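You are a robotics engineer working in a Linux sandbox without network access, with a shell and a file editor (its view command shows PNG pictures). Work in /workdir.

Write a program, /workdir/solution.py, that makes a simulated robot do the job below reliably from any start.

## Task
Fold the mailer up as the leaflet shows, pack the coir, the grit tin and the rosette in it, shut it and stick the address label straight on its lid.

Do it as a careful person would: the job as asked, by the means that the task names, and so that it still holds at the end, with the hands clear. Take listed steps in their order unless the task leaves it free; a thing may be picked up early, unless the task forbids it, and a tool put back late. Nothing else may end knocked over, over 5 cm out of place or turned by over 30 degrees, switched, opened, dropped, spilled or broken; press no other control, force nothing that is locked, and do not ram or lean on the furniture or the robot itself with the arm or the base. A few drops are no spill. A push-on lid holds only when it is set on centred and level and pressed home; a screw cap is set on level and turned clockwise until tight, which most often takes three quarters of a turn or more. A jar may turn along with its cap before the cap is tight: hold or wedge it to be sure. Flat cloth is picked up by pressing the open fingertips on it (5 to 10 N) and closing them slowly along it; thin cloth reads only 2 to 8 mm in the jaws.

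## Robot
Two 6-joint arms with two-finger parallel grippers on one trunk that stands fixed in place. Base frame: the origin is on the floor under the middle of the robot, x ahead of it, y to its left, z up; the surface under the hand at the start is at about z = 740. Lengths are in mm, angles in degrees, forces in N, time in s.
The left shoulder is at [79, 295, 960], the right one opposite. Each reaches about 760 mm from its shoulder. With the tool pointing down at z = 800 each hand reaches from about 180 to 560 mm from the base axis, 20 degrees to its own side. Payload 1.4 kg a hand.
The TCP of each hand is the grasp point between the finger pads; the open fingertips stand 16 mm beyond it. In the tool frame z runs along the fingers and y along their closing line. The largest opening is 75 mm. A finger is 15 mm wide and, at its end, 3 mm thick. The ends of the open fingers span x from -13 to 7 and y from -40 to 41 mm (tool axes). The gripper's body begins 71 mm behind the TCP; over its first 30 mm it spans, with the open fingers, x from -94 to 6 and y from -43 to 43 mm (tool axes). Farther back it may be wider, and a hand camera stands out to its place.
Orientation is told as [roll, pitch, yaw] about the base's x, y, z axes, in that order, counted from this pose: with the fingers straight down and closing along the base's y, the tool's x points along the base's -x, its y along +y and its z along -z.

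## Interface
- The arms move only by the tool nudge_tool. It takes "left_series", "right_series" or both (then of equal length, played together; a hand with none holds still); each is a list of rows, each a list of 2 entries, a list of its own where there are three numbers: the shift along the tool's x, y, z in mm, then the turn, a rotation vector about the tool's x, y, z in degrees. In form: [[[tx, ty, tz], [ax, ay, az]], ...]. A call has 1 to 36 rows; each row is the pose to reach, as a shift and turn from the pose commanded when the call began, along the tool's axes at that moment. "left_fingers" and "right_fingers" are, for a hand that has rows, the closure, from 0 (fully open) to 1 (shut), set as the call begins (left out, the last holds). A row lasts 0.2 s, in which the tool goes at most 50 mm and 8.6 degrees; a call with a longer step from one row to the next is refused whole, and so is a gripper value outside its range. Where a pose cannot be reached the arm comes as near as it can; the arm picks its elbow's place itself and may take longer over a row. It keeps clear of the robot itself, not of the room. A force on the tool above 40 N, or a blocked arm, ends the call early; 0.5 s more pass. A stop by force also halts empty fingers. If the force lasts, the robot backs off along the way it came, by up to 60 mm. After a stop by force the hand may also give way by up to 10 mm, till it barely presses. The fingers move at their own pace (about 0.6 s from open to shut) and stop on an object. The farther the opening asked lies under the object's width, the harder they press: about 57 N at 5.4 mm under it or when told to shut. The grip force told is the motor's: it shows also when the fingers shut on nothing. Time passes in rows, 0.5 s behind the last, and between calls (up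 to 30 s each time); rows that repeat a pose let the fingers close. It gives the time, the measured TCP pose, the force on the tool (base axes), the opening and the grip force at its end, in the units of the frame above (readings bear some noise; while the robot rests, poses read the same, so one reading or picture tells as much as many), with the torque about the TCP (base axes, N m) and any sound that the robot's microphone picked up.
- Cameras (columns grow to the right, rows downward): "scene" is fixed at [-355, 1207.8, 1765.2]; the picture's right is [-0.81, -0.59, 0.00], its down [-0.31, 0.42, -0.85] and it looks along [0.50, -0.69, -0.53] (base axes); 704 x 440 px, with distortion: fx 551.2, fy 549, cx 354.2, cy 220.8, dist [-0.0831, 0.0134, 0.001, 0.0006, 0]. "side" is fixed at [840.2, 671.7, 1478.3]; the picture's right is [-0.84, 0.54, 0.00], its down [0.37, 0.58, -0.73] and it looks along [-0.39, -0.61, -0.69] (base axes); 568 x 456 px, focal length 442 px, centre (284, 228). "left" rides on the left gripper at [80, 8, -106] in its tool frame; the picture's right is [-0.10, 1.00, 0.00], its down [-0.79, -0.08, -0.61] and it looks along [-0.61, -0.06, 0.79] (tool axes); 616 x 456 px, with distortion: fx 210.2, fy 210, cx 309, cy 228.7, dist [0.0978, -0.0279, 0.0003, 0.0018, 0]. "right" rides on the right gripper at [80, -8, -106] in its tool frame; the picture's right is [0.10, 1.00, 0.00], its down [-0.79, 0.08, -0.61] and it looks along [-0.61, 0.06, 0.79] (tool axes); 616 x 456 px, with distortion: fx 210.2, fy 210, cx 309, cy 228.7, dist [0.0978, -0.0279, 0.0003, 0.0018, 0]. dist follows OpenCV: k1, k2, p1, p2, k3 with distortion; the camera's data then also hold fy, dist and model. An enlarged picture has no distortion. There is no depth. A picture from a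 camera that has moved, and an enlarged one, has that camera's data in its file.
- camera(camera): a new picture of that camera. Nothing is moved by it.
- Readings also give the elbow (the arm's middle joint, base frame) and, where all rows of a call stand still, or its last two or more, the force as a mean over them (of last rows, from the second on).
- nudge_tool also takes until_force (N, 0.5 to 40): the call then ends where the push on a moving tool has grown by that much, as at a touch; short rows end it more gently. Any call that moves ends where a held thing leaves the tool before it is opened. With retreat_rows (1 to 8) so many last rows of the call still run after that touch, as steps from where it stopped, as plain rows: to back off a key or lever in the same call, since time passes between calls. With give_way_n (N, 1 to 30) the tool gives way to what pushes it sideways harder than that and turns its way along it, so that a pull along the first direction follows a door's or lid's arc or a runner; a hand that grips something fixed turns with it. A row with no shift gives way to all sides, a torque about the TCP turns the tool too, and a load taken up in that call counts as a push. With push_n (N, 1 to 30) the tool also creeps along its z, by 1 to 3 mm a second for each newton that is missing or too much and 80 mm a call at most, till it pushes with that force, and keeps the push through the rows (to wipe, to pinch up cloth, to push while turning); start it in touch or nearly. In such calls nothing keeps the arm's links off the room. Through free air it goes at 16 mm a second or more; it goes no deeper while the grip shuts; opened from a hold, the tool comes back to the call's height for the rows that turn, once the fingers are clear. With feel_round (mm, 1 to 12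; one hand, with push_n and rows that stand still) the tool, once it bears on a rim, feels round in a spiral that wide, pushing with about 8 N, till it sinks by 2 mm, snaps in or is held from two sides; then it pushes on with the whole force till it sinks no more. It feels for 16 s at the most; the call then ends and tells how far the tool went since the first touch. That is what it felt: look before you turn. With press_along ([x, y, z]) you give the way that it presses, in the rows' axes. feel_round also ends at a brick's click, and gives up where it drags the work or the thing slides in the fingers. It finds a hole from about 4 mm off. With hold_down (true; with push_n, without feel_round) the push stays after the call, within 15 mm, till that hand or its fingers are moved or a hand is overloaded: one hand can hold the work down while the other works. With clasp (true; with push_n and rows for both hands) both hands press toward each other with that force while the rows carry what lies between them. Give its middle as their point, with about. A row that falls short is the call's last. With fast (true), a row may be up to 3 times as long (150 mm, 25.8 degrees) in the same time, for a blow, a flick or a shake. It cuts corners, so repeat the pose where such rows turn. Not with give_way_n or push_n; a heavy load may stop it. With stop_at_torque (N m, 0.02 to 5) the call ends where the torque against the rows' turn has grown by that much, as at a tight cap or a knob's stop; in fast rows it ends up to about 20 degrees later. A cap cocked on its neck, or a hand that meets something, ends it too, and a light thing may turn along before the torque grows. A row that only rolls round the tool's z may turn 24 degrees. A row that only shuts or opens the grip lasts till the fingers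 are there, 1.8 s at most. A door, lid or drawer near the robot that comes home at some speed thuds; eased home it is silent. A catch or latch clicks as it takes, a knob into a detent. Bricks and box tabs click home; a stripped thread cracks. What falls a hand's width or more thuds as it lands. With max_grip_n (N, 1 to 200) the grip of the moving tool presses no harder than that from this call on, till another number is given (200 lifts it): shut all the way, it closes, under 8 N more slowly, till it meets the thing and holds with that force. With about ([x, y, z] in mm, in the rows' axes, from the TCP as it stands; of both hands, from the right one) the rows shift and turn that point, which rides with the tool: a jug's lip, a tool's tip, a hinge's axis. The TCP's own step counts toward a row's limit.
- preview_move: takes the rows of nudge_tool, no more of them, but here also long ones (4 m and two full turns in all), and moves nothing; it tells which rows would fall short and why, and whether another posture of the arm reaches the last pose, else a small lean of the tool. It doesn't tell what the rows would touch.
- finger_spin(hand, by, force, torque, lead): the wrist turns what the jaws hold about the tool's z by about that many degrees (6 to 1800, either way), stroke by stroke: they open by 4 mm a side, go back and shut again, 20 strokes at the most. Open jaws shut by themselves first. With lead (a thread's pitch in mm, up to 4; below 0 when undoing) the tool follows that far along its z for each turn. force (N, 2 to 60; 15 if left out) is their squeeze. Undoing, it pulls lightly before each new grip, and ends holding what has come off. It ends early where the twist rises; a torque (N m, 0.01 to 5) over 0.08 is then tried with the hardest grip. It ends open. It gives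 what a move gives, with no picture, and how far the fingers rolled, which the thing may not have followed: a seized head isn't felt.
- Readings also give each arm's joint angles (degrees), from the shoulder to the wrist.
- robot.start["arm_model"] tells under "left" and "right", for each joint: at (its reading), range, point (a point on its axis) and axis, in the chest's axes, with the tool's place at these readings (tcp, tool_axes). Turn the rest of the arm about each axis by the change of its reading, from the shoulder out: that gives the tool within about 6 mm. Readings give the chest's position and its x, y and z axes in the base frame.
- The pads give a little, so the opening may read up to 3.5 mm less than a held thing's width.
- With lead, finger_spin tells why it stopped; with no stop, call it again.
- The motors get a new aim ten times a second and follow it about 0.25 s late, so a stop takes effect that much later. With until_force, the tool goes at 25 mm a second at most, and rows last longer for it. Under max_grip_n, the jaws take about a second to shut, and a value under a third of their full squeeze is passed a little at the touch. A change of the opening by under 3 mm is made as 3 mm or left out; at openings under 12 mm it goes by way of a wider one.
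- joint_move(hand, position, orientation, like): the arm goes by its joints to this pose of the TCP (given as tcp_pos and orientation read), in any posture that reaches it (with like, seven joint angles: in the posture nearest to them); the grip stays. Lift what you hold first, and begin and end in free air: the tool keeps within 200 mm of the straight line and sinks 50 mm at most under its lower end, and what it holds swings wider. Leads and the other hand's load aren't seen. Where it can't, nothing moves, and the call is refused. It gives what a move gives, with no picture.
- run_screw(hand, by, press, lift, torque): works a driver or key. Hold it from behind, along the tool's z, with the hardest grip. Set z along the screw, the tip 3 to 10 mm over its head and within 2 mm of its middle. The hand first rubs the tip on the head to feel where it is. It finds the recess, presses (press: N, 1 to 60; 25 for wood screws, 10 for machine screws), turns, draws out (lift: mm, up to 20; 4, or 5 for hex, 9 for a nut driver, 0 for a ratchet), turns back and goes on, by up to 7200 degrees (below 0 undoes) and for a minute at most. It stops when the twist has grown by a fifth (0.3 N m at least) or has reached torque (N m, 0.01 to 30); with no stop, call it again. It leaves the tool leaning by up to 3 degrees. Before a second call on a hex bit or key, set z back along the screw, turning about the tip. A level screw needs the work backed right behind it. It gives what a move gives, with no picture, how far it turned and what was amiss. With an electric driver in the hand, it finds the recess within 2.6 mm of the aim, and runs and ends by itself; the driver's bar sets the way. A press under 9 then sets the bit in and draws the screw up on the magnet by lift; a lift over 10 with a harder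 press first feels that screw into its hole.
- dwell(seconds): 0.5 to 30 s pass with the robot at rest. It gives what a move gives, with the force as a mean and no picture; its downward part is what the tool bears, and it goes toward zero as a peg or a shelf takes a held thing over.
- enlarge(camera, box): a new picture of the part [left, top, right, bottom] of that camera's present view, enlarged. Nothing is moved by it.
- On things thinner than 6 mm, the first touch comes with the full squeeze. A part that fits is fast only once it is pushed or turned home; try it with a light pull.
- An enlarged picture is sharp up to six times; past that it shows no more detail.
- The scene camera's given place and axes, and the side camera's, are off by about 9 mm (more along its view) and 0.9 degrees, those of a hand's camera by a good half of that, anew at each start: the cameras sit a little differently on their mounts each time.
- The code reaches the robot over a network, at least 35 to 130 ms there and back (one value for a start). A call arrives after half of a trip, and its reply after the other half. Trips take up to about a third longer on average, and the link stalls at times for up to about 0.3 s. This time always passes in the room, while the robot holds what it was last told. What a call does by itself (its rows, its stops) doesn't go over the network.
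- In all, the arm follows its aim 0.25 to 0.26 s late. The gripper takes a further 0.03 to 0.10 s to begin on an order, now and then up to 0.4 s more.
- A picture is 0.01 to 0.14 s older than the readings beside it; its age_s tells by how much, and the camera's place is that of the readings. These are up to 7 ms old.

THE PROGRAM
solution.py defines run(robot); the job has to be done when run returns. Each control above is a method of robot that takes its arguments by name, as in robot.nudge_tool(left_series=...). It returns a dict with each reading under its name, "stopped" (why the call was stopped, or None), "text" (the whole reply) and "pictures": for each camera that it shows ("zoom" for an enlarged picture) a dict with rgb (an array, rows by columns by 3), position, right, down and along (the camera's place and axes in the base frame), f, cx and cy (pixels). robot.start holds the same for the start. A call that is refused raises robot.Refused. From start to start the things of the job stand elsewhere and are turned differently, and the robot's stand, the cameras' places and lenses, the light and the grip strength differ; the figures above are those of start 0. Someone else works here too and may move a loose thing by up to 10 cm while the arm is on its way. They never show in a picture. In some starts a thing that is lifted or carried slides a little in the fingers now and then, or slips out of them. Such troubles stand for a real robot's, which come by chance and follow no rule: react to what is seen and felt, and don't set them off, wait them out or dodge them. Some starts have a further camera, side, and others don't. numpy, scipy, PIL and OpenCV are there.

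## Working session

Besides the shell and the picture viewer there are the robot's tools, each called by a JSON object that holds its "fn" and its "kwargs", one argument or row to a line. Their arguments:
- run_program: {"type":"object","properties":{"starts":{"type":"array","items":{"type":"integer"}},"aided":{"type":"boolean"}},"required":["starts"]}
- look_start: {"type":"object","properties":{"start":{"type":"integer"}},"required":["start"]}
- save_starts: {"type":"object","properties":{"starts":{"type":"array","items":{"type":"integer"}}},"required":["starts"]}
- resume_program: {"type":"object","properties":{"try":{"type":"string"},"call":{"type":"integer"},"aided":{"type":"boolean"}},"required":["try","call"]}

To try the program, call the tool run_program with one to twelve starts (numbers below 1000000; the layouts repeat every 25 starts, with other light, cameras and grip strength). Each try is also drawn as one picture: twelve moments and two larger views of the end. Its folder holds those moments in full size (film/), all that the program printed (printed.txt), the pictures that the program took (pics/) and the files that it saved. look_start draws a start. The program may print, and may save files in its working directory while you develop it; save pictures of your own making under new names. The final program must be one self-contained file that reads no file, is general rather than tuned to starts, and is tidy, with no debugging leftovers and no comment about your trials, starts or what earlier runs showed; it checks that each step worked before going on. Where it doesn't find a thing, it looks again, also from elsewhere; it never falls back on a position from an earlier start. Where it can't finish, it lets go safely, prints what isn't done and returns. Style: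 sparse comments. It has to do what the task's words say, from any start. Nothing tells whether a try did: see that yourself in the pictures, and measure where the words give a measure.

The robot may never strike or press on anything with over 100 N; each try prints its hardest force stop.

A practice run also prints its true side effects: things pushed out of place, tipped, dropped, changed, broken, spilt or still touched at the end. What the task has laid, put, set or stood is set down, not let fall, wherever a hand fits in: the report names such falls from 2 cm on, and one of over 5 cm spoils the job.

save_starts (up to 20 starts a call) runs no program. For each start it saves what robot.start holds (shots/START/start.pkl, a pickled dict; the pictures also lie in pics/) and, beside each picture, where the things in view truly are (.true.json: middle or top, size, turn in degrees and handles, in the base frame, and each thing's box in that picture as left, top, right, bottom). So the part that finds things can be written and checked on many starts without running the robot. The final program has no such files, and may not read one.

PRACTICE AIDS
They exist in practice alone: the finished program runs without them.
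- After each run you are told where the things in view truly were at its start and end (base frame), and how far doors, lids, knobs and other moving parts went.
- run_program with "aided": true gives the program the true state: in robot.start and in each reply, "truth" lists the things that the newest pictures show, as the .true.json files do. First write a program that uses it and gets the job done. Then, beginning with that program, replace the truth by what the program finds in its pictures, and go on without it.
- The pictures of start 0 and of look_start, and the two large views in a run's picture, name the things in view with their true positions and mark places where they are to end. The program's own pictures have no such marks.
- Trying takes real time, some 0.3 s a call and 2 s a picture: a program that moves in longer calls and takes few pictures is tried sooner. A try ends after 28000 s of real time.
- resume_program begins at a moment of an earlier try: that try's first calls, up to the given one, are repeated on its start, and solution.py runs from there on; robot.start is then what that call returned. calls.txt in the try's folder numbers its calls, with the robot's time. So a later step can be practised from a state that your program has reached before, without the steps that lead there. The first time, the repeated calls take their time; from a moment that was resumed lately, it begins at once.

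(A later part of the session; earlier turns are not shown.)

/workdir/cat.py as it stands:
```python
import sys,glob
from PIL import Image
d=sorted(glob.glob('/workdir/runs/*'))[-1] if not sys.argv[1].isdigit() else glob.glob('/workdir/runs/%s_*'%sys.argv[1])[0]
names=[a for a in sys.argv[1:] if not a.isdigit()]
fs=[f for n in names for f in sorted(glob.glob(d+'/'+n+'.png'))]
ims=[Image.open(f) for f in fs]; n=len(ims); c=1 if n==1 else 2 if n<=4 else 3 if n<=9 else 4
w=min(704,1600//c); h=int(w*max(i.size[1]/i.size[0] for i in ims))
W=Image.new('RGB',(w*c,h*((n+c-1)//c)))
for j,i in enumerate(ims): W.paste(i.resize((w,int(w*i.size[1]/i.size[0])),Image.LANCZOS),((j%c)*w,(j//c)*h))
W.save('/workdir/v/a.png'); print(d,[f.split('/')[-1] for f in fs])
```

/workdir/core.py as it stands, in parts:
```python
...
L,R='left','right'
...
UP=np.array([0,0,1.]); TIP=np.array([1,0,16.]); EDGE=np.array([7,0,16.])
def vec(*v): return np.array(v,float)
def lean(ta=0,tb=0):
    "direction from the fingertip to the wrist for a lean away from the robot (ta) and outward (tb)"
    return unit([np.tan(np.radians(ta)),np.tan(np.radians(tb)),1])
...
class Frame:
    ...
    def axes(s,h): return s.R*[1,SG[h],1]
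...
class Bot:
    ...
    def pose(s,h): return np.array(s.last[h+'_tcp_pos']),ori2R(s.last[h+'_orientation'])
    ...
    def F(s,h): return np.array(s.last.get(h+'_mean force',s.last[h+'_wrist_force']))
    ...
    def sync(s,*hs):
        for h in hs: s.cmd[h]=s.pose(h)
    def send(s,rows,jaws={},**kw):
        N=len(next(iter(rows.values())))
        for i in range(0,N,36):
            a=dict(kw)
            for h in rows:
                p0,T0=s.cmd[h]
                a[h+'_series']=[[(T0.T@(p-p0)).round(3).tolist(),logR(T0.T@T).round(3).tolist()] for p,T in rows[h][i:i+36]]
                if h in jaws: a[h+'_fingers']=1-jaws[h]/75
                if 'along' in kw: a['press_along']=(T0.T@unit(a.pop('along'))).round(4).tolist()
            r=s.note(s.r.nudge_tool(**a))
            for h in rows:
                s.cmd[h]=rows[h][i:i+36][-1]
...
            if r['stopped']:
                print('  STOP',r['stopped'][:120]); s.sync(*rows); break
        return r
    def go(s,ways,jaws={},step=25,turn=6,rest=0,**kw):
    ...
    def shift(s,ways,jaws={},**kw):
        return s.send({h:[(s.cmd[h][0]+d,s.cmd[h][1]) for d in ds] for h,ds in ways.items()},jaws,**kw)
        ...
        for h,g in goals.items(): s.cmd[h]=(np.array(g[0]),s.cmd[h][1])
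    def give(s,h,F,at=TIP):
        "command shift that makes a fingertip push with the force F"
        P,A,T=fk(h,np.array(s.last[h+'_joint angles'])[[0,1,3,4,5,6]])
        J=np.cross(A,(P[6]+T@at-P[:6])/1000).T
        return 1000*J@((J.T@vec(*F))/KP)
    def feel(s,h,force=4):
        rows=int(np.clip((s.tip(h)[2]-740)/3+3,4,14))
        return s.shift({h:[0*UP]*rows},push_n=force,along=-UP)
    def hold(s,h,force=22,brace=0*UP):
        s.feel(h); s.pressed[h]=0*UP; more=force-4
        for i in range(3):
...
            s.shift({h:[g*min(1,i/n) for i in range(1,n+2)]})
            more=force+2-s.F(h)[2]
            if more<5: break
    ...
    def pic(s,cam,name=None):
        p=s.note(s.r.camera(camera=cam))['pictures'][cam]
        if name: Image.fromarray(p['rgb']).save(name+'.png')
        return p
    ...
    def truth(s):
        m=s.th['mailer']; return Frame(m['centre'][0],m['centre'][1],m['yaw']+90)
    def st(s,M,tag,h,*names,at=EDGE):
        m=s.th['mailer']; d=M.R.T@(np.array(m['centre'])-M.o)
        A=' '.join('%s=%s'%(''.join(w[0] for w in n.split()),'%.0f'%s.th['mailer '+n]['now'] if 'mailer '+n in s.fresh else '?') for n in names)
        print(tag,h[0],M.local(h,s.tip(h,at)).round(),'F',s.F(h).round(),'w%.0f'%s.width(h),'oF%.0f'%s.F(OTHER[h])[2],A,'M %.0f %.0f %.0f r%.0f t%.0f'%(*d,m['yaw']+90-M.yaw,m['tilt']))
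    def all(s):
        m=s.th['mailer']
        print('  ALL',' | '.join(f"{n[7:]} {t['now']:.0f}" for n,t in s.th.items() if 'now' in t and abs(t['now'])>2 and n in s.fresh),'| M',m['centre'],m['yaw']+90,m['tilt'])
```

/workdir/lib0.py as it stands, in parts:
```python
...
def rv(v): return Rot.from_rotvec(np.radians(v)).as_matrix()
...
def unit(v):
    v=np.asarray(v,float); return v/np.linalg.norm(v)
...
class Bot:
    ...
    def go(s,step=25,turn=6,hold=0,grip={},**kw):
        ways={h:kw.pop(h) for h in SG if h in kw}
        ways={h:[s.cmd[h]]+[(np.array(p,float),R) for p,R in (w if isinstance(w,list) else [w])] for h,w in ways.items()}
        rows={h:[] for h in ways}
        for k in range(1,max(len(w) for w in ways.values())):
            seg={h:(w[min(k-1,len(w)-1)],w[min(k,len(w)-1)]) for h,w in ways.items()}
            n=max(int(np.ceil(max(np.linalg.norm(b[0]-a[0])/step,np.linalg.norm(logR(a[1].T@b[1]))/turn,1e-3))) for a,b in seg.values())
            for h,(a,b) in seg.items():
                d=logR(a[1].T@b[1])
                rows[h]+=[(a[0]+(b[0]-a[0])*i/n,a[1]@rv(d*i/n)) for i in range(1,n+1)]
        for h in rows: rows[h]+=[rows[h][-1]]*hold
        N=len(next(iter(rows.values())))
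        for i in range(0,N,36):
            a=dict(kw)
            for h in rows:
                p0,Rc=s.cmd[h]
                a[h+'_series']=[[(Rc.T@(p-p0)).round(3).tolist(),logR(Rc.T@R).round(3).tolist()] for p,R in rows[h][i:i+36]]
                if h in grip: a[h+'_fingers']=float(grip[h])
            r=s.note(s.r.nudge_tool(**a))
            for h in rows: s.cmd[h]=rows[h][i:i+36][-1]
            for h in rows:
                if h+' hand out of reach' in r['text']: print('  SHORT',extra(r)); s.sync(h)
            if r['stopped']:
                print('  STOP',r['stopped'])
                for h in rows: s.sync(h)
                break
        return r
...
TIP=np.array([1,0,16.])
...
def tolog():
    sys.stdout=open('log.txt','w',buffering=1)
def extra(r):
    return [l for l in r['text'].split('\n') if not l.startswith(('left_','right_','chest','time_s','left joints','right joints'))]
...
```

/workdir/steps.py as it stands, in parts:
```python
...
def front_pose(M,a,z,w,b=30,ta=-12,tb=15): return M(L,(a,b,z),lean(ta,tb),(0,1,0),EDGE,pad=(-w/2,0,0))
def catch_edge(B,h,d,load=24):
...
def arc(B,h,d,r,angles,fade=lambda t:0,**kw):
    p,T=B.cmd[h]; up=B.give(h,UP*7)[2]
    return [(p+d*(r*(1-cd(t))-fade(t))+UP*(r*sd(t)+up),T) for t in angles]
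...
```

```bash
cd /workdir; ./lg; python3 cat.py 's[1-4]'
```

```text
  ALL back wall 72 | M [391.0, 8.0, 741.0] 1.0 0
 l [-80.  33.   9.] F [ -5.  -5. -18.] w69 oF24 fw=-0 M 0 0 1 r0 t0
 r [13. -4. -3.] F [ 3.  4. 24.] w0 oF-18 fw=-0 M 0 0 1 r0 t0
73 137.6 s camera
/workdir/runs/053_start15 ['s1.png', 's2.png', 's3.png', 's4.png']
```

View /workdir/v/a.png

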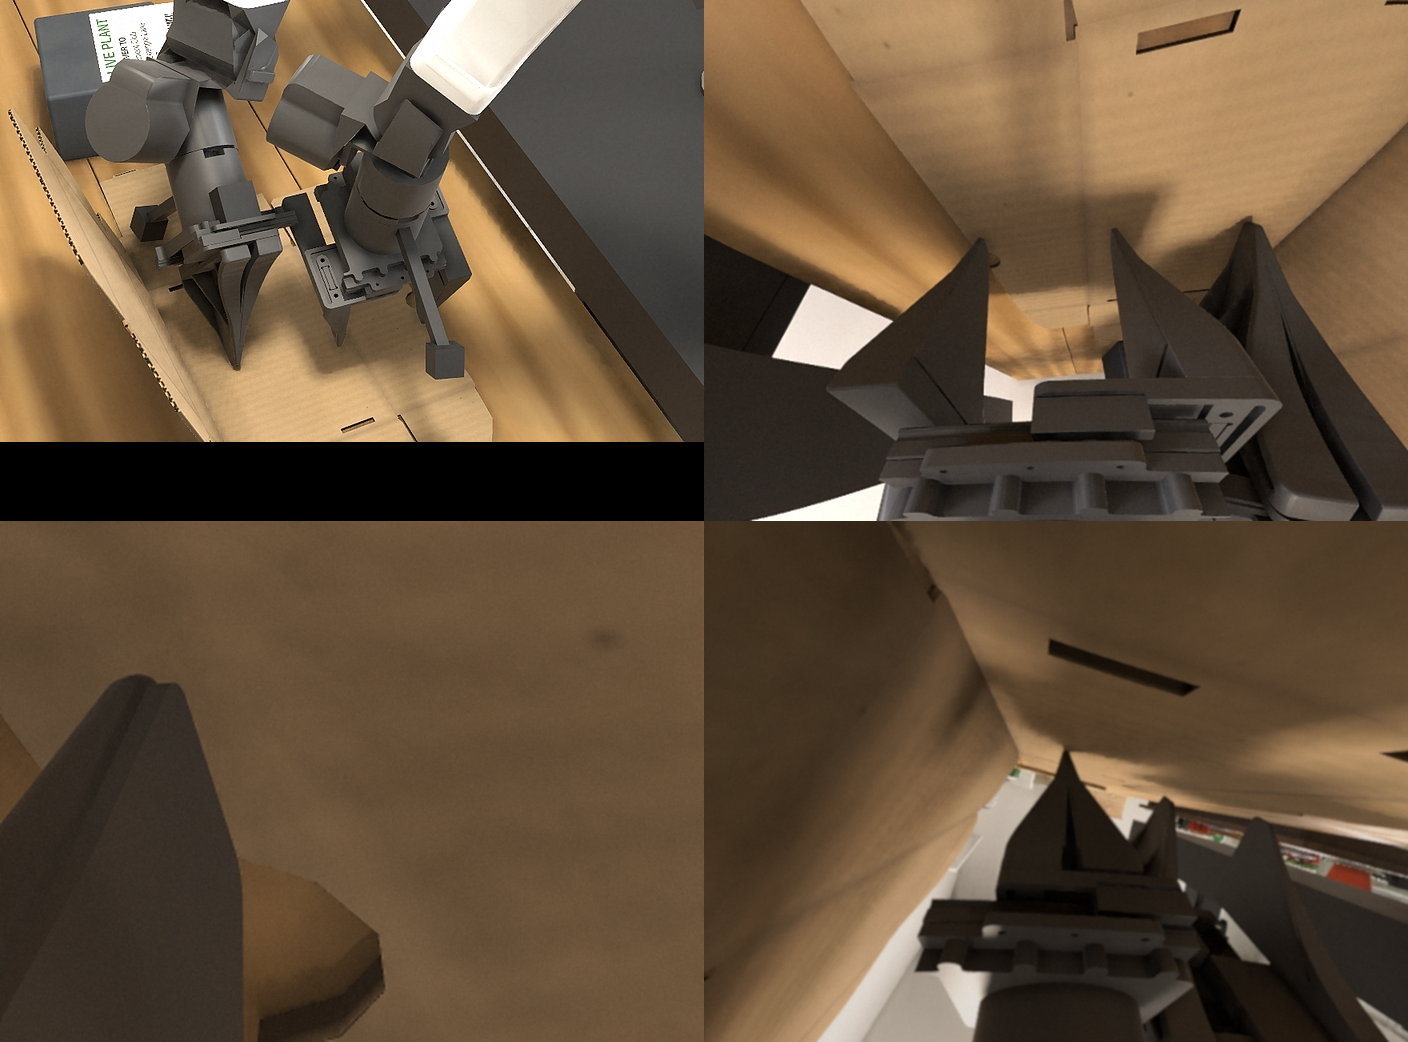

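```bash
cd /workdir; ls runs/008_start7/*.png; python3 cat.py 008 'g*'
```

```text
runs/008_start7/film.png
runs/008_start7/g0.png
runs/008_start7/g1.png
runs/008_start7/g2.png
runs/008_start7/g3.png
runs/008_start7/g4.png
runs/008_start7/g5.png
runs/008_start7/g6.png
runs/008_start7/g7.png
/workdir/runs/008_start7 ['g0.png', 'g1.png', 'g2.png', 'g3.png', 'g4.png', 'g5.png', 'g6.png', 'g7.png']
```

View /workdir/v/a.png

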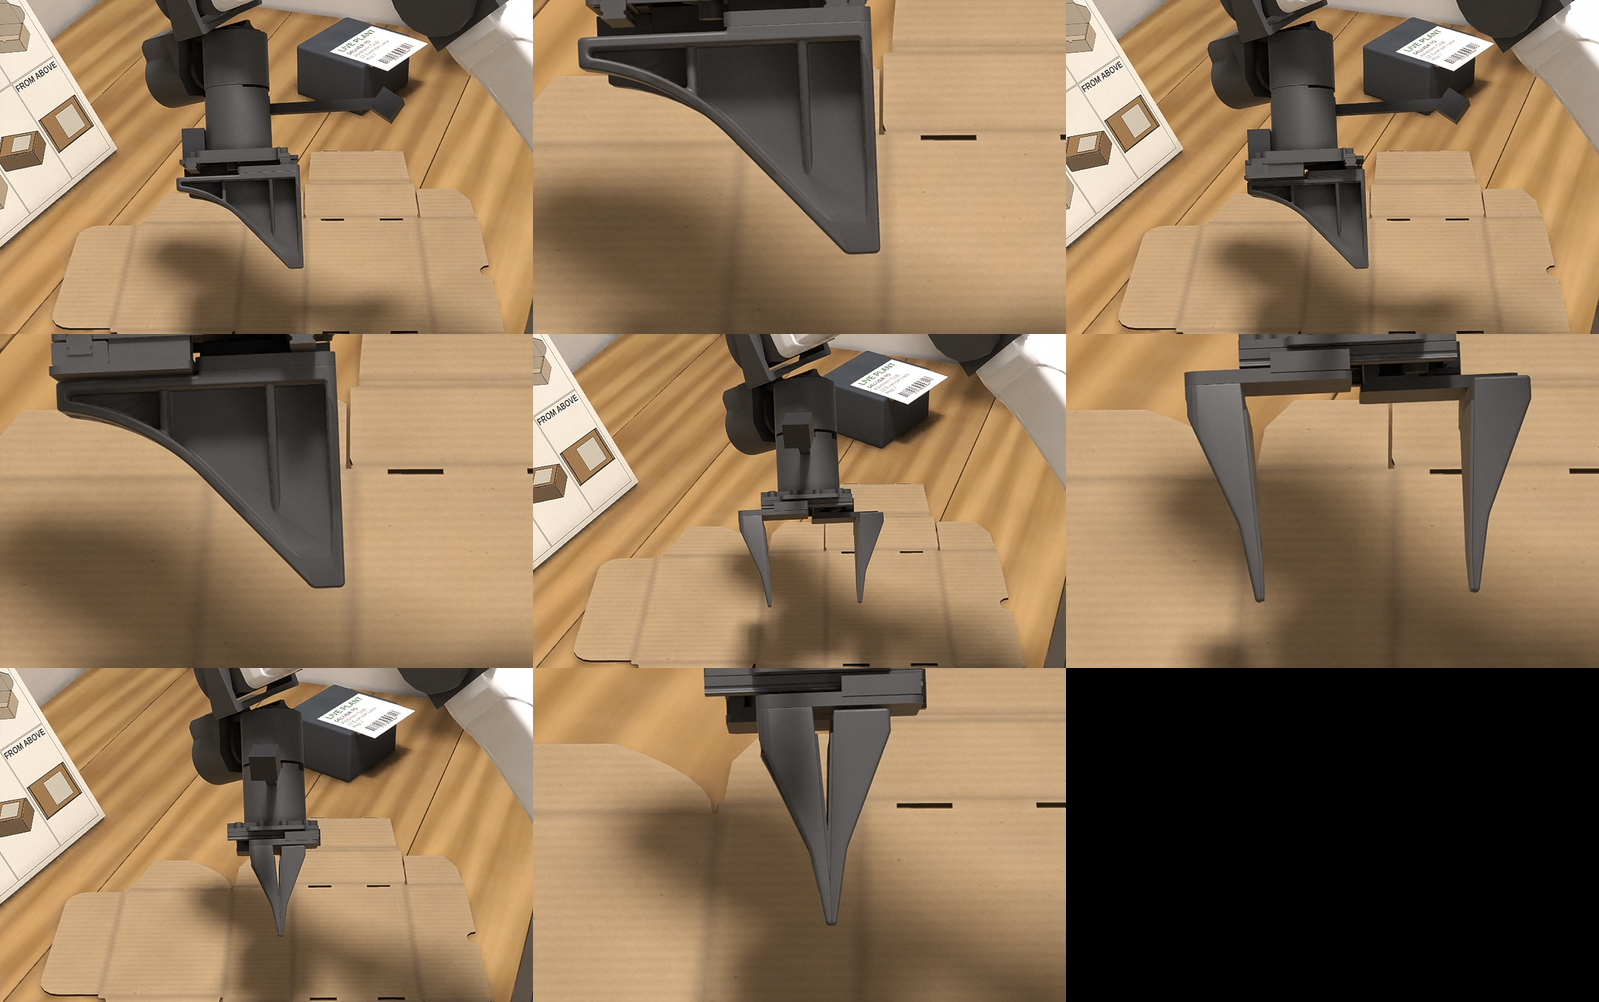

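```bash
cd /workdir; cat > solution.py <<'E'
import sys; sys.path.insert(0,'/workdir')
from steps import *
def run(robot):
    tolog(); B=Bot(robot); M=B.truth(); B.all()
    H=lambda z: M(R,(25,-22,z),lean(15,20)); d=M.R[:,0]
    B.go({L:front_pose(M,-144,60,30,tb=0),R:[H(120),H(14)]},{L:30,R:0},rest=1); B.hold(R,30,-7*d)
    for ta,w,tb,tw,load in [(-12,30,0,0,16),(-12,30,15,0,16),(-12,30,-10,0,16),(-7,60,0,0,16),(-12,30,0,0,24),(-12,30,15,0,24),(-12,30,7,0,24),(-12,30,7,10,24),(-7,60,0,0,24),(-12,30,0,0,32),(-12,30,15,0,32),(-7,60,0,0,32)]:
        M=B.truth(); W=lambda z: M(L,(-144,28,z),lean(ta,tb),(sd(tw),cd(tw),0),EDGE,pad=(-w/2,0,0))
        B.go({L:[W(30),W(12)]},{L:w},rest=1); went=catch_edge(B,L,d,load); F=B.F(L); out=[]; p0=B.pose(L)[0]; c=B.cmd[L]
        A=arc(B,L,d,69,[0,3,6,8,10,12,14])
        for a in A:
            B.go({L:a},rest=1); e=B.pose(L)[0]-p0; th=B.th['mailer front wall']['now']; out.append('%.1f(%d,%d)'%(th,B.F(L)[0],B.F(L)[2]))
            if e@d>9 or th>9.5: break
        N=B.truth(); print(ta,w,tb,tw,load,'went %.0f'%went,F.round(),' '.join(out),(N.o-M.o).round(),N.yaw-M.yaw)
        B.go({L:(a[0]-d*50+UP*5,c[1])}); B.sync(L)
E
```

```text
(no output)
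```

{"fn": "run_program", "kwargs": {
  "starts": [15],
  "aided": true
}}

```text
start 15: the program ran to its end; ended at 180 s after 130 calls; force stops 0; side effects: parcel is still touched; picture: runs/054_start15/film.png
truly, at the start (base frame, mm): mailer middle [368.0, 19.0, 741.0], turned -91.0 degrees; coir middle [482.0, 425.0, 760.0], turned -83.0 degrees; mailer inside top [372.0, 19.0, 743.0], turned -91.0 degrees; grit tin middle [398.0, 415.0, 760.0], turned -83.0 degrees; rosette middle [315.0, 407.0, 766.0], turned -83.0 degrees; address label middle [375.0, -320.0, 815.0], turned -100.0 degrees; mailer right front ear middle [269.0, -109.0, 741.0], turned to -0.0 degrees (shut 90.0, open 0.0); mailer front wall middle [269.0, 20.0, 741.0], turned to 0.0 degrees (shut 90.0, open 0.0); mailer right outer wall middle [366.0, -119.0, 741.0], turned to 0.0 degrees (shut 90.0, open 0.0); mailer right wall top middle [365.0, -157.0, 741.0], turned to 0.0 degrees (shut 90.0, open 0.0); mailer right inner wall middle [365.0, -194.0, 741.0], turned to 0.0 degrees (shut 90.0, open 0.0); mailer left front ear middle [272.0, 149.0, 741.0], turned to -0.0 degrees (shut 90.0, open 0.0); mailer right back ear middle [463.0, -111.0, 741.0], turned to 0.0 degrees (shut 90.0, open 0.0); mailer back wall middle [466.0, 18.0, 741.0], turned to -0.0 degrees (shut 90.0, open 0.0); mailer left outer wall middle [369.0, 157.0, 741.0], turned to 0.0 degrees (shut 90.0, open 0.0); goods board middle [398.0, 415.0, 744.0], turned -83.0 degrees
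truly, at the end (base frame, mm): mailer middle [380.0, 23.0, 741.0], turned -97.0 degrees; coir middle [482.0, 425.0, 760.0], turned -83.0 degrees; mailer inside top [384.0, 22.0, 743.0], turned -97.0 degrees; grit tin middle [398.0, 415.0, 760.0], turned -83.0 degrees; rosette middle [315.0, 407.0, 766.0], turned -83.0 degrees; address label middle [375.0, -320.0, 815.0], turned -100.0 degrees; mailer front wall middle [282.0, 34.0, 742.0], turned to 0.1 degrees (shut 90.0, open 0.0); mailer back wall middle [478.0, 11.0, 742.0], turned to 0.1 degrees (shut 90.0, open 0.0); mailer right back ear middle [461.0, -116.0, 742.0], turned to 0.3 degrees (shut 90.0, open 0.0); mailer right outer wall middle [364.0, -114.0, 742.0], turned to 0.3 degrees (shut 90.0, open 0.0); mailer left front ear middle [298.0, 162.0, 742.0], turned to 0.2 degrees (shut 90.0, open 0.0); mailer right wall top middle [359.0, -152.0, 742.0], turned to -0.1 degrees (shut 90.0, open 0.0); mailer right front ear middle [268.0, -94.0, 742.0], turned to 0.2 degrees (shut 90.0, open 0.0); mailer lid middle [574.0, 0.0, 742.0], turned to -0.1 degrees (shut 90.0, open 0.0); mailer right lid wing middle [561.0, -117.0, 742.0], turned to 0.0 degrees (shut 90.0, open 0.0); mailer right inner wall middle [355.0, -189.0, 742.0], turned to -0.1 degrees (shut 90.0, open 0.0)
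truly, parts that move: mailer right front ear turns from 90 (shut) to 0 (open) degrees: -0 at the start, -0 to 0.2 on the way, 0.2 at the end; mailer front wall turns from 90 (shut) to 0 (open) degrees: 0 at the start, 0 to 6.7 on the way, 0.1 at the end; mailer right outer wall turns from 90 (shut) to 0 (open) degrees: 0 at the start, 0 to 0.4 on the way, 0.3 at the end; mailer right wall top turns from 90 (shut) to 0 (open) degrees: 0 at the start, -0.1 to 0 on the way, -0.1 at the end; mailer right inner wall turns from 90 (shut) to 0 (open) degrees: 0 at the start, -0.1 to 0 on the way, -0.1 at the end; mailer left front ear turns from 90 (shut) to 0 (open) degrees: -0 at the start, -0 to 0.3 on the way, 0.2 at the end; mailer right back ear turns from 90 (shut) to 0 (open) degrees: 0 at the start, 0 to 0.3 on the way, 0.3 at the end; mailer back wall turns from 90 (shut) to 0 (open) degrees: -0 at the start, -0 to 2.4 on the way, 0.1 at the end
```

```bash
cd /workdir; ./lg
```

```text
  ALL  | M [368.0, 19.0, 741.0] -1.0 0
  SHORT left  (row 23: the arm would meet the robot's body; short by 5.0 mm and 1.0 degrees)
-12 30 0 0 16 went 18 [-10.   2.  10.] -0.0(-7,2) 0.4(-5,-5) 3.1(-5,-5) 4.0(-4,-5) 4.6(-4,-5) 5.1(-4,-4) 5.4(-6,-5) [0. 0. 0.] 0.0
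  SHORT left (row 3: the arm would meet the robot's body; short by 6.0 mm and 0.0 degrees)
-12 30 15 0 16 went 20 [-8.  4.  4.] 0.0(-4,-3) 2.2(-5,-5) 4.3(-3,-5) 4.6(-4,-6) 0.6(0,-3) [0. 0. 0.] 0.0
  SHORT left (row 3: the arm would meet the robot's body; short by 6.0 mm and 0.0 degrees)
-12 30 -10 0 16 went 19 [-5. -6.  7.] 0.5(-3,-3) 2.2(-3,-5) 3.9(-4,-5) 4.5(-4,-4) 0.5(0,-4) [0. 0. 0.] 0.0
  SHORT left (row 3: the arm would meet the robot's body; short by 3.0 mm and 0.0 degrees)
-7 60 0 0 16 went 16 [-8.  3.  7.] 0.5(-3,1) 0.6(-2,-4) 2.8(-4,-4) 3.9(-2,-4) 4.5(-4,-5) 4.8(-4,-4) 5.2(-5,-6) [0. 0. 0.] 0.0
-12 30 0 0 24 went 20 [-12.   2.  12.] 0.1(-9,5) 0.5(-8,-2) 1.8(-7,-4) 4.0(-7,-5) 4.7(-4,-4) 5.2(-7,-5) 5.8(-7,-5) [1. 0. 0.] 0.0
-12 30 15 0 24 went 20 [-11.   3.   8.] 0.1(-7,-2) 2.7(-5,-5) 4.2(-7,-6) 4.7(-7,-6) 5.1(-7,-6) 5.5(-6,-5) 6.1(-6,-5) [1. 0. 0.] 0.0
-12 30 7 0 24 went 19 [-11.   4.   9.] 0.1(-8,2) 0.1(-6,-3) -0.0(0,-2) [0. 0. 0.] -1.0
  SHORT left (row 2: the arm would meet the robot's body; short by 8.0 mm and 5.0 degrees)
  SHORT left (row 1: the arm would meet the robot's body; short by 0.0 mm and 0.0 degrees)
-12 30 7 10 24 went 77 [-2.  3.  2.] -0.0(0,-2) -0.0(0,-4) -0.0(0,-4) -0.0(0,-4) -0.0(0,-3) -0.0(0,-2) -0.0(0,-4) [0. 0. 0.] 0.0
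-7 60 0 0 24 went 17 [-10.   2.   5.] 0.1(-10,1) 0.8(-8,-3) 2.7(-6,-4) 4.3(-6,-5) 4.7(-6,-4) 5.4(-6,-4) 6.0(-6,-5) [0. 1. 0.] 0.0
-12 30 0 0 32 went 22 [-14.   2.   8.] 0.1(-11,1) 0.5(-8,-3) 2.7(-8,-4) 4.7(-6,-4) 5.4(-8,-5) 6.0(-9,-6) 6.3(-9,-5) [3. 1. 0.] -1.0
-12 30 15 0 32 went 24 [-14.   3.  12.] 0.1(-11,5) 0.1(-5,-5) -0.0(0,-3) [5. 0. 0.] -2.0
-7 60 0 0 32 went 22 [-17.   1.   9.] 1.7(-12,5) 1.8(-10,-1) 3.3(-5,-5) 4.4(-7,-5) 5.6(-8,-6) 6.1(-9,-5) 6.7(-8,-5) [3. 2. 0.] -2.0
130 180.0 s nudge_tool
```

```bash
cd /workdir; python3 - <<'E'
s=open('core.py').read()
s=s.replace("""            for h in rows:
                s.cmd[h]=rows[h][i:i+36][-1]
                if h+' hand out of reach' in r['text']: print('  SHORT',h,extra(r)[0][64:170]); s.sync(h)
""","""            for h in rows: s.cmd[h]=rows[h][i:i+36][-1]
            if 'out of reach' in r['text']: print('  SHORT',extra(r)[0][:5],extra(r)[0][64:170]); s.sync(*rows); break
""")
s=s.replace("    def give(s","""    def turn(s,h,axis,angle,at,step=3,jaws={},rest=1,**kw):
        p,T=s.cmd[h]; c=p+T@at; n=int(abs(angle)/step)+1
        Rs=[rv(axis*angle*min(1,i/n)) for i in range(1,n+1+rest)]
        return s.send({h:[(c+Q@(p-c),Q@T) for Q in Rs]},jaws,**kw)
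    def give(s""")
open('core.py','w').write(s)
s=open('steps.py').read()
s+='''
def pry(B,M,h,edge,d,cam,side=0,angle=38,s=lambda t:0,force=20,grip=12):
    "one fingertip pins the card at a crease, the other squeezes the flap's edge, and the hand rolls the flap up"
    d=vec(*d); along=vec(*cam); up=unit(UP-d*.12+along*side)
    W=lambda z: M(h,vec(*edge,z)-d*6,up,cam,TIP,pad=-d*37.5)
    B.go({h:[W(70),W(14)]},{h:75},rest=1)
    d=M.axes(h)@d; ax=np.cross(UP,d); k=np.sign(B.cmd[h][1][:,1]@d); outer,inner=TIP-(0,38*k,0),TIP+(0,39*k,0)
    B.feel(h,force); s('down')
    for i in range(8):
        share=.5-np.array(B.last[h+'_moment'])@ax/(.075*B.F(h)[2]); print(' share %.2f'%share)
        if share>.55: break
        B.turn(h,ax,np.clip(5*(.7-share),1,2.5),outer,push_n=force,along=-UP,rest=2)
    B.shift({h:[0*UP]*7},{h:0},push_n=force,along=-UP,max_grip_n=grip); s('shut')
    for a in (8,8,angle-16):
        B.turn(h,ax,a,inner,push_n=force,along=-UP); s('roll')
    B.shift({h:[0*UP]*3},{h:75},max_grip_n=200); s('open')
    B.sync(h); B.shift({h:[(UP-d*.7)*z for z in (8,20,35,50)]}); s('off')
'''
open('steps.py','w').write(s)
E
cat > solution.py <<'E'
import sys; sys.path.insert(0,'/workdir')
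from steps import *
def run(robot):
    tolog(); B=Bot(robot); B.pic('scene'); M=B.truth(); B.all()
    p,T=B.cmd[L]; B.go({L:(p+M.R@(-80,20,60),T)})
    pry(B,M,L,(-133.5,40),(1,0,0),(0,1,0),s=lambda t: B.st(M,t,L,'front wall','back wall',at=TIP))
E
```

```text
(no output)
```

{"fn": "resume_program", "kwargs": {
  "try": "042_start15",
  "call": 41,
  "aided": true
}}

```text
start 15: the program ran to its end; ended at 123 s after 13 calls; force stops 0; side effects: none; picture: runs/055_start15/film.png
truly, at the start (base frame, mm): mailer middle [368.0, 19.0, 741.0], turned -91.0 degrees; coir middle [482.0, 425.0, 760.0], turned -83.0 degrees; mailer inside top [372.0, 19.0, 743.0], turned -91.0 degrees; grit tin middle [398.0, 415.0, 760.0], turned -83.0 degrees; rosette middle [315.0, 407.0, 766.0], turned -83.0 degrees; address label middle [375.0, -320.0, 815.0], turned -100.0 degrees; mailer right front ear middle [269.0, -109.0, 741.0], turned to -0.0 degrees (shut 90.0, open 0.0); mailer front wall middle [269.0, 20.0, 741.0], turned to 0.0 degrees (shut 90.0, open 0.0); mailer right outer wall middle [366.0, -119.0, 741.0], turned to 0.0 degrees (shut 90.0, open 0.0); mailer right wall top middle [365.0, -157.0, 741.0], turned to 0.0 degrees (shut 90.0, open 0.0); mailer right inner wall middle [365.0, -194.0, 741.0], turned to 0.0 degrees (shut 90.0, open 0.0); mailer left front ear middle [272.0, 149.0, 741.0], turned to -0.0 degrees (shut 90.0, open 0.0); mailer right back ear middle [463.0, -111.0, 741.0], turned to 0.0 degrees (shut 90.0, open 0.0); mailer back wall middle [466.0, 18.0, 741.0], turned to -0.0 degrees (shut 90.0, open 0.0); mailer left outer wall middle [369.0, 157.0, 741.0], turned to 0.0 degrees (shut 90.0, open 0.0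); goods board middle [398.0, 415.0, 744.0], turned -83.0 degrees
truly, at the end (base frame, mm): mailer middle [371.0, 13.0, 741.0], turned -87.0 degrees; coir middle [482.0, 425.0, 760.0], turned -83.0 degrees; mailer inside top [375.0, 13.0, 743.0], turned -87.0 degrees; grit tin middle [398.0, 415.0, 760.0], turned -83.0 degrees; rosette middle [315.0, 407.0, 766.0], turned -83.0 degrees; address label middle [375.0, -320.0, 815.0], turned -100.0 degrees; mailer front wall middle [273.0, 7.0, 742.0], turned to 0.0 degrees (shut 90.0, open 0.0); mailer right inner wall middle [383.0, -200.0, 742.0], turned to 0.1 degrees (shut 90.0, open 0.0); mailer right wall top middle [381.0, -163.0, 742.0], turned to -0.1 degrees (shut 90.0, open 0.0); mailer right outer wall middle [379.0, -125.0, 742.0], turned to 0.0 degrees (shut 90.0, open 0.0); mailer left front ear middle [267.0, 136.0, 742.0], turned to 1.2 degrees (shut 90.0, open 0.0); mailer right back ear middle [455.0, -112.0, 772.0], turned to -1.2 degrees (shut 90.0, open 0.0); label feeder middle [412.0, -327.0, 777.0], turned -100.0 degrees; mailer right lid wing middle [491.0, -99.0, 864.0], turned to 0.3 degrees (shut 90.0, open 0.0); mailer right front ear middle [281.0, -121.0, 742.0], turned to 1.1 degrees (shut 90.0, open 0.0); mailer left outer wall middle [363.0, 151.0, 742.0], turned to 0.0 degrees (shut 90.0, open 0.0)
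truly, parts that move: mailer right front ear turns from 90 (shut) to 0 (open) degrees: -0 at the start, -0 to 1.3 on the way, 1.1 at the end; mailer front wall turns from 90 (shut) to 0 (open) degrees: 0 at the start, 0 to 15.3 on the way, 0 at the end; mailer right outer wall turns from 90 (shut) to 0 (open) degrees: 0 at the start, 0 to 0 on the way, 0 at the end; mailer right wall top turns from 90 (shut) to 0 (open) degrees: 0 at the start, -0.1 to 0 on the way, -0.1 at the end; mailer right inner wall turns from 90 (shut) to 0 (open) degrees: 0 at the start, 0 to 0.1 on the way, 0.1 at the end; mailer left front ear turns from 90 (shut) to 0 (open) degrees: -0 at the start, -0 to 1.3 on the way, 1.2 at the end; mailer right back ear turns from 90 (shut) to 0 (open) degrees: 0 at the start, -1.2 to 0 on the way, -1.2 at the end; mailer back wall turns from 90 (shut) to 0 (open) degrees: -0 at the start, -0 to -0 on the way, -0 at the end
```

```bash
cd /workdir; ./lg
```

```text
  ALL left lid wing 2 | M [390.0, 7.0, 741.0] 2.0 0
down l [-106.   40.    4.] F [ 0. -0. 16.] w74 oF-2 fw=0 bw=? M 0 0 1 r0 t0
 share -0.17
 share 0.11
 share 0.09
 share 1.05
shut l [-100.   40.    1.] F [-2. -4. 20.] w60 oF-1 fw=0 bw=? M -1 0 2 r0 t0
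roll l [-100.   41.    6.] F [-6. -3. 26.] w60 oF-2 fw=8 bw=? M -1 0 1 r0 t0
roll l [-100.   40.   12.] F [-3. -1. 22.] w60 oF-1 fw=15 bw=? M -1 0 1 r0 t0
roll l [-99.  40.  17.] F [ 2. -0. 10.] w24 oF-2 fw=0 bw=? M -15 5 1 r1 t0
open l [-115.   40.   35.] F [-0. -2.  8.] w74 oF-1 fw=0 bw=? M -18 7 2 r1 t0
off l [-137.   41.   51.] F [ 6. -5. -3.] w75 oF-2 fw=0 bw=? M -19 7 1 r1 t0
54 123.3 s nudge_tool
```

```bash
cd /workdir; ls; cat core.py
```

```text
__pycache__
cat.py
chk.py
core.py
dev.py
lg
lib0.py
model.py
pics
plotlay.py
runs
shots
solution.py
start0
steps.py
t1.py
v
vis.py
import sys, os
import numpy as np, cv2
from PIL import Image
from scipy.spatial.transform import Rotation as Rot
np.set_printoptions(precision=1,suppress=True,linewidth=170)
from lib0 import R0,ori2R,R2ori,rv,logR,unit,sd,cd,SG,LIM,fk,ik,toolR,KP,tolog,extra,proj,CAM
L,R='left','right'
OTHER={L:R,R:L}
UP=np.array([0,0,1.]); TIP=np.array([1,0,16.]); EDGE=np.array([7,0,16.])
def vec(*v): return np.array(v,float)
def lean(ta=0,tb=0):
    "direction from the fingertip to the wrist for a lean away from the robot (ta) and outward (tb)"
    return unit([np.tan(np.radians(ta)),np.tan(np.radians(tb)),1])
def slant(el,az):
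    "the same from an elevation and an azimuth counted from outward toward the lid"
    return vec(cd(el)*sd(az),cd(el)*cd(az),sd(el))
class Frame:
    def __init__(s,x,y,yaw,z=740.):
        s.o=vec(x,y,z); s.yaw=yaw; s.R=rv([0,0,yaw])
    def axes(s,h): return s.R*[1,SG[h],1]
    def __call__(s,h,tip,up=UP,cam=(-1,0,0),at=TIP,pad=None):
        A=s.axes(h); T=toolR(-A@up,A@vec(*cam)); p=s.o+A@vec(*tip)-T@at
        if pad is not None:
            d=A@vec(*pad); p=p-T[:,1]*np.sign(T[:,1]@d)*np.linalg.norm(d)
        return p,T
    def local(s,h,X): return s.axes(h).T@(X-s.o)
class Bot:
    def __init__(s,robot):
        s.r=robot; s.last=robot.start; s.cmd={}; s.th={}; s.pressed={}; s.note(robot.start)
        for h in SG: s.sync(h)
    def note(s,r):
        if 'left_tcp_pos' in r: s.last=r
        for t in r.get('truth',[]): s.th[t['name']]=t
        s.fresh={t['name'] for t in r.get('truth',[])}
        return r
    def pose(s,h): return np.array(s.last[h+'_tcp_pos']),ori2R(s.last[h+'_orientation'])
    def tip(s,h,at=TIP): p,T=s.pose(h); return p+T@at
    def F(s,h): return np.array(s.last.get(h+'_mean force',s.last[h+'_wrist_force']))
    def width(s,h): return s.last[h+'_grip_width']
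    def sync(s,*hs):
        for h in hs: s.cmd[h]=s.pose(h)
    def send(s,rows,jaws={},**kw):
        N=len(next(iter(rows.values())))
        for i in range(0,N,36):
            a=dict(kw)
            for h in rows:
                p0,T0=s.cmd[h]
                a[h+'_series']=[[(T0.T@(p-p0)).round(3).tolist(),logR(T0.T@T).round(3).tolist()] for p,T in rows[h][i:i+36]]
                if h in jaws: a[h+'_fingers']=1-jaws[h]/75
                if 'along' in kw: a['press_along']=(T0.T@unit(a.pop('along'))).round(4).tolist()
            r=s.note(s.r.nudge_tool(**a))
            for h in rows: s.cmd[h]=rows[h][i:i+36][-1]
            if 'out of reach' in r['text']: print('  SHORT',extra(r)[0][:5],extra(r)[0][64:170]); s.sync(*rows); break
            if r['stopped']:
                print('  STOP',r['stopped'][:120]); s.sync(*rows); break
        return r
    def go(s,ways,jaws={},step=25,turn=6,rest=0,**kw):
        ways={h:[s.cmd[h]]+(w if isinstance(w,list) else [w]) for h,w in ways.items()}
        rows={h:[] for h in ways}
        for k in range(1,max(len(w) for w in ways.values())):
            seg={h:(w[min(k-1,len(w)-1)],w[min(k,len(w)-1)]) for h,w in ways.items()}
            n=max(int(np.ceil(max(np.linalg.norm(b[0]-a[0])/step,np.linalg.norm(logR(a[1].T@b[1]))/turn,1e-3))) for a,b in seg.values())
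            for h,(a,b) in seg.items():
                d=logR(a[1].T@b[1])
                rows[h]+=[(a[0]+(b[0]-a[0])*i/n,a[1]@rv(d*i/n)) for i in range(1,n+1)]
        return s.send({h:w+w[-1:]*rest for h,w in rows.items()},jaws,**kw)
    def shift(s,ways,jaws={},**kw):
        return s.send({h:[(s.cmd[h][0]+d,s.cmd[h][1]) for d in ds] for h,ds in ways.items()},jaws,**kw)
    def settle(s,goals,tries=2,tol=1.2):
        for i in range(tries):
            e={h:g[0]-s.pose(h)[0] for h,g in goals.items()}
            if max(np.linalg.norm(v) for v in e.values())<tol: break
            s.shift({h:[v*.8]*2 for h,v in e.items()})
        for h,g in goals.items(): s.cmd[h]=(np.array(g[0]),s.cmd[h][1])
    def turn(s,h,axis,angle,at,step=3,jaws={},rest=1,**kw):
        p,T=s.cmd[h]; c=p+T@at; n=int(abs(angle)/step)+1
        Rs=[rv(axis*angle*min(1,i/n)) for i in range(1,n+1+rest)]
        return s.send({h:[(c+Q@(p-c),Q@T) for Q in Rs]},jaws,**kw)
    def give(s,h,F,at=TIP):
        "command shift that makes a fingertip push with the force F"
        P,A,T=fk(h,np.array(s.last[h+'_joint angles'])[[0,1,3,4,5,6]])
        J=np.cross(A,(P[6]+T@at-P[:6])/1000).T
        return 1000*J@((J.T@vec(*F))/KP)
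    def feel(s,h,force=4):
        rows=int(np.clip((s.tip(h)[2]-740)/3+3,4,14))
        return s.shift({h:[0*UP]*rows},push_n=force,along=-UP)
    def hold(s,h,force=22,brace=0*UP):
        s.feel(h); s.pressed[h]=0*UP; more=force-4
        for i in range(3):
            g=s.give(h,-UP*more+brace*(i==0)); n=int(np.linalg.norm(g)/8)+1; s.pressed[h]=s.pressed[h]+g
            s.shift({h:[g*min(1,i/n) for i in range(1,n+2)]})
            more=force+2-s.F(h)[2]
            if more<5: break
    def unhold(s,h,up=50):
        g=s.pressed.pop(h,0*UP); s.shift({h:[-g/2,-g,-g]+[-g+UP*up*i/3 for i in (1,2,3,3)]}); s.sync(h)
    # development aids
    def pic(s,cam,name=None):
        p=s.note(s.r.camera(camera=cam))['pictures'][cam]
        if name: Image.fromarray(p['rgb']).save(name+'.png')
        return p
    def zoom(s,cam,X,w,name):
        if not hasattr(s,'cams'): s.cams=dict(s.r.start.get('pictures',{}))
        if cam not in s.cams: s.cams[cam]=s.pic(cam)
        c=proj(s.cams[cam],X); H,W=s.cams[cam]['rgb'].shape[:2]
        h=w*H/W; x=np.clip(c[0],w,W-w); y=np.clip(c[1],h,H-h)
        p=s.note(s.r.enlarge(camera=cam,box=[int(x-w),int(y-h),int(x+w),int(y+h)]))['pictures']['zoom']
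        Image.fromarray(p['rgb']).save(name+'.png'); return p
    def truth(s):
        m=s.th['mailer']; return Frame(m['centre'][0],m['centre'][1],m['yaw']+90)
    def st(s,M,tag,h,*names,at=EDGE):
        m=s.th['mailer']; d=M.R.T@(np.array(m['centre'])-M.o)
        A=' '.join('%s=%s'%(''.join(w[0] for w in n.split()),'%.0f'%s.th['mailer '+n]['now'] if 'mailer '+n in s.fresh else '?') for n in names)
        print(tag,h[0],M.local(h,s.tip(h,at)).round(),'F',s.F(h).round(),'w%.0f'%s.width(h),'oF%.0f'%s.F(OTHER[h])[2],A,'M %.0f %.0f %.0f r%.0f t%.0f'%(*d,m['yaw']+90-M.yaw,m['tilt']))
    def all(s):
        m=s.th['mailer']
        print('  ALL',' | '.join(f"{n[7:]} {t['now']:.0f}" for n,t in s.th.items() if 'now' in t and abs(t['now'])>2 and n in s.fresh),'| M',m['centre'],m['yaw']+90,m['tilt'])
```

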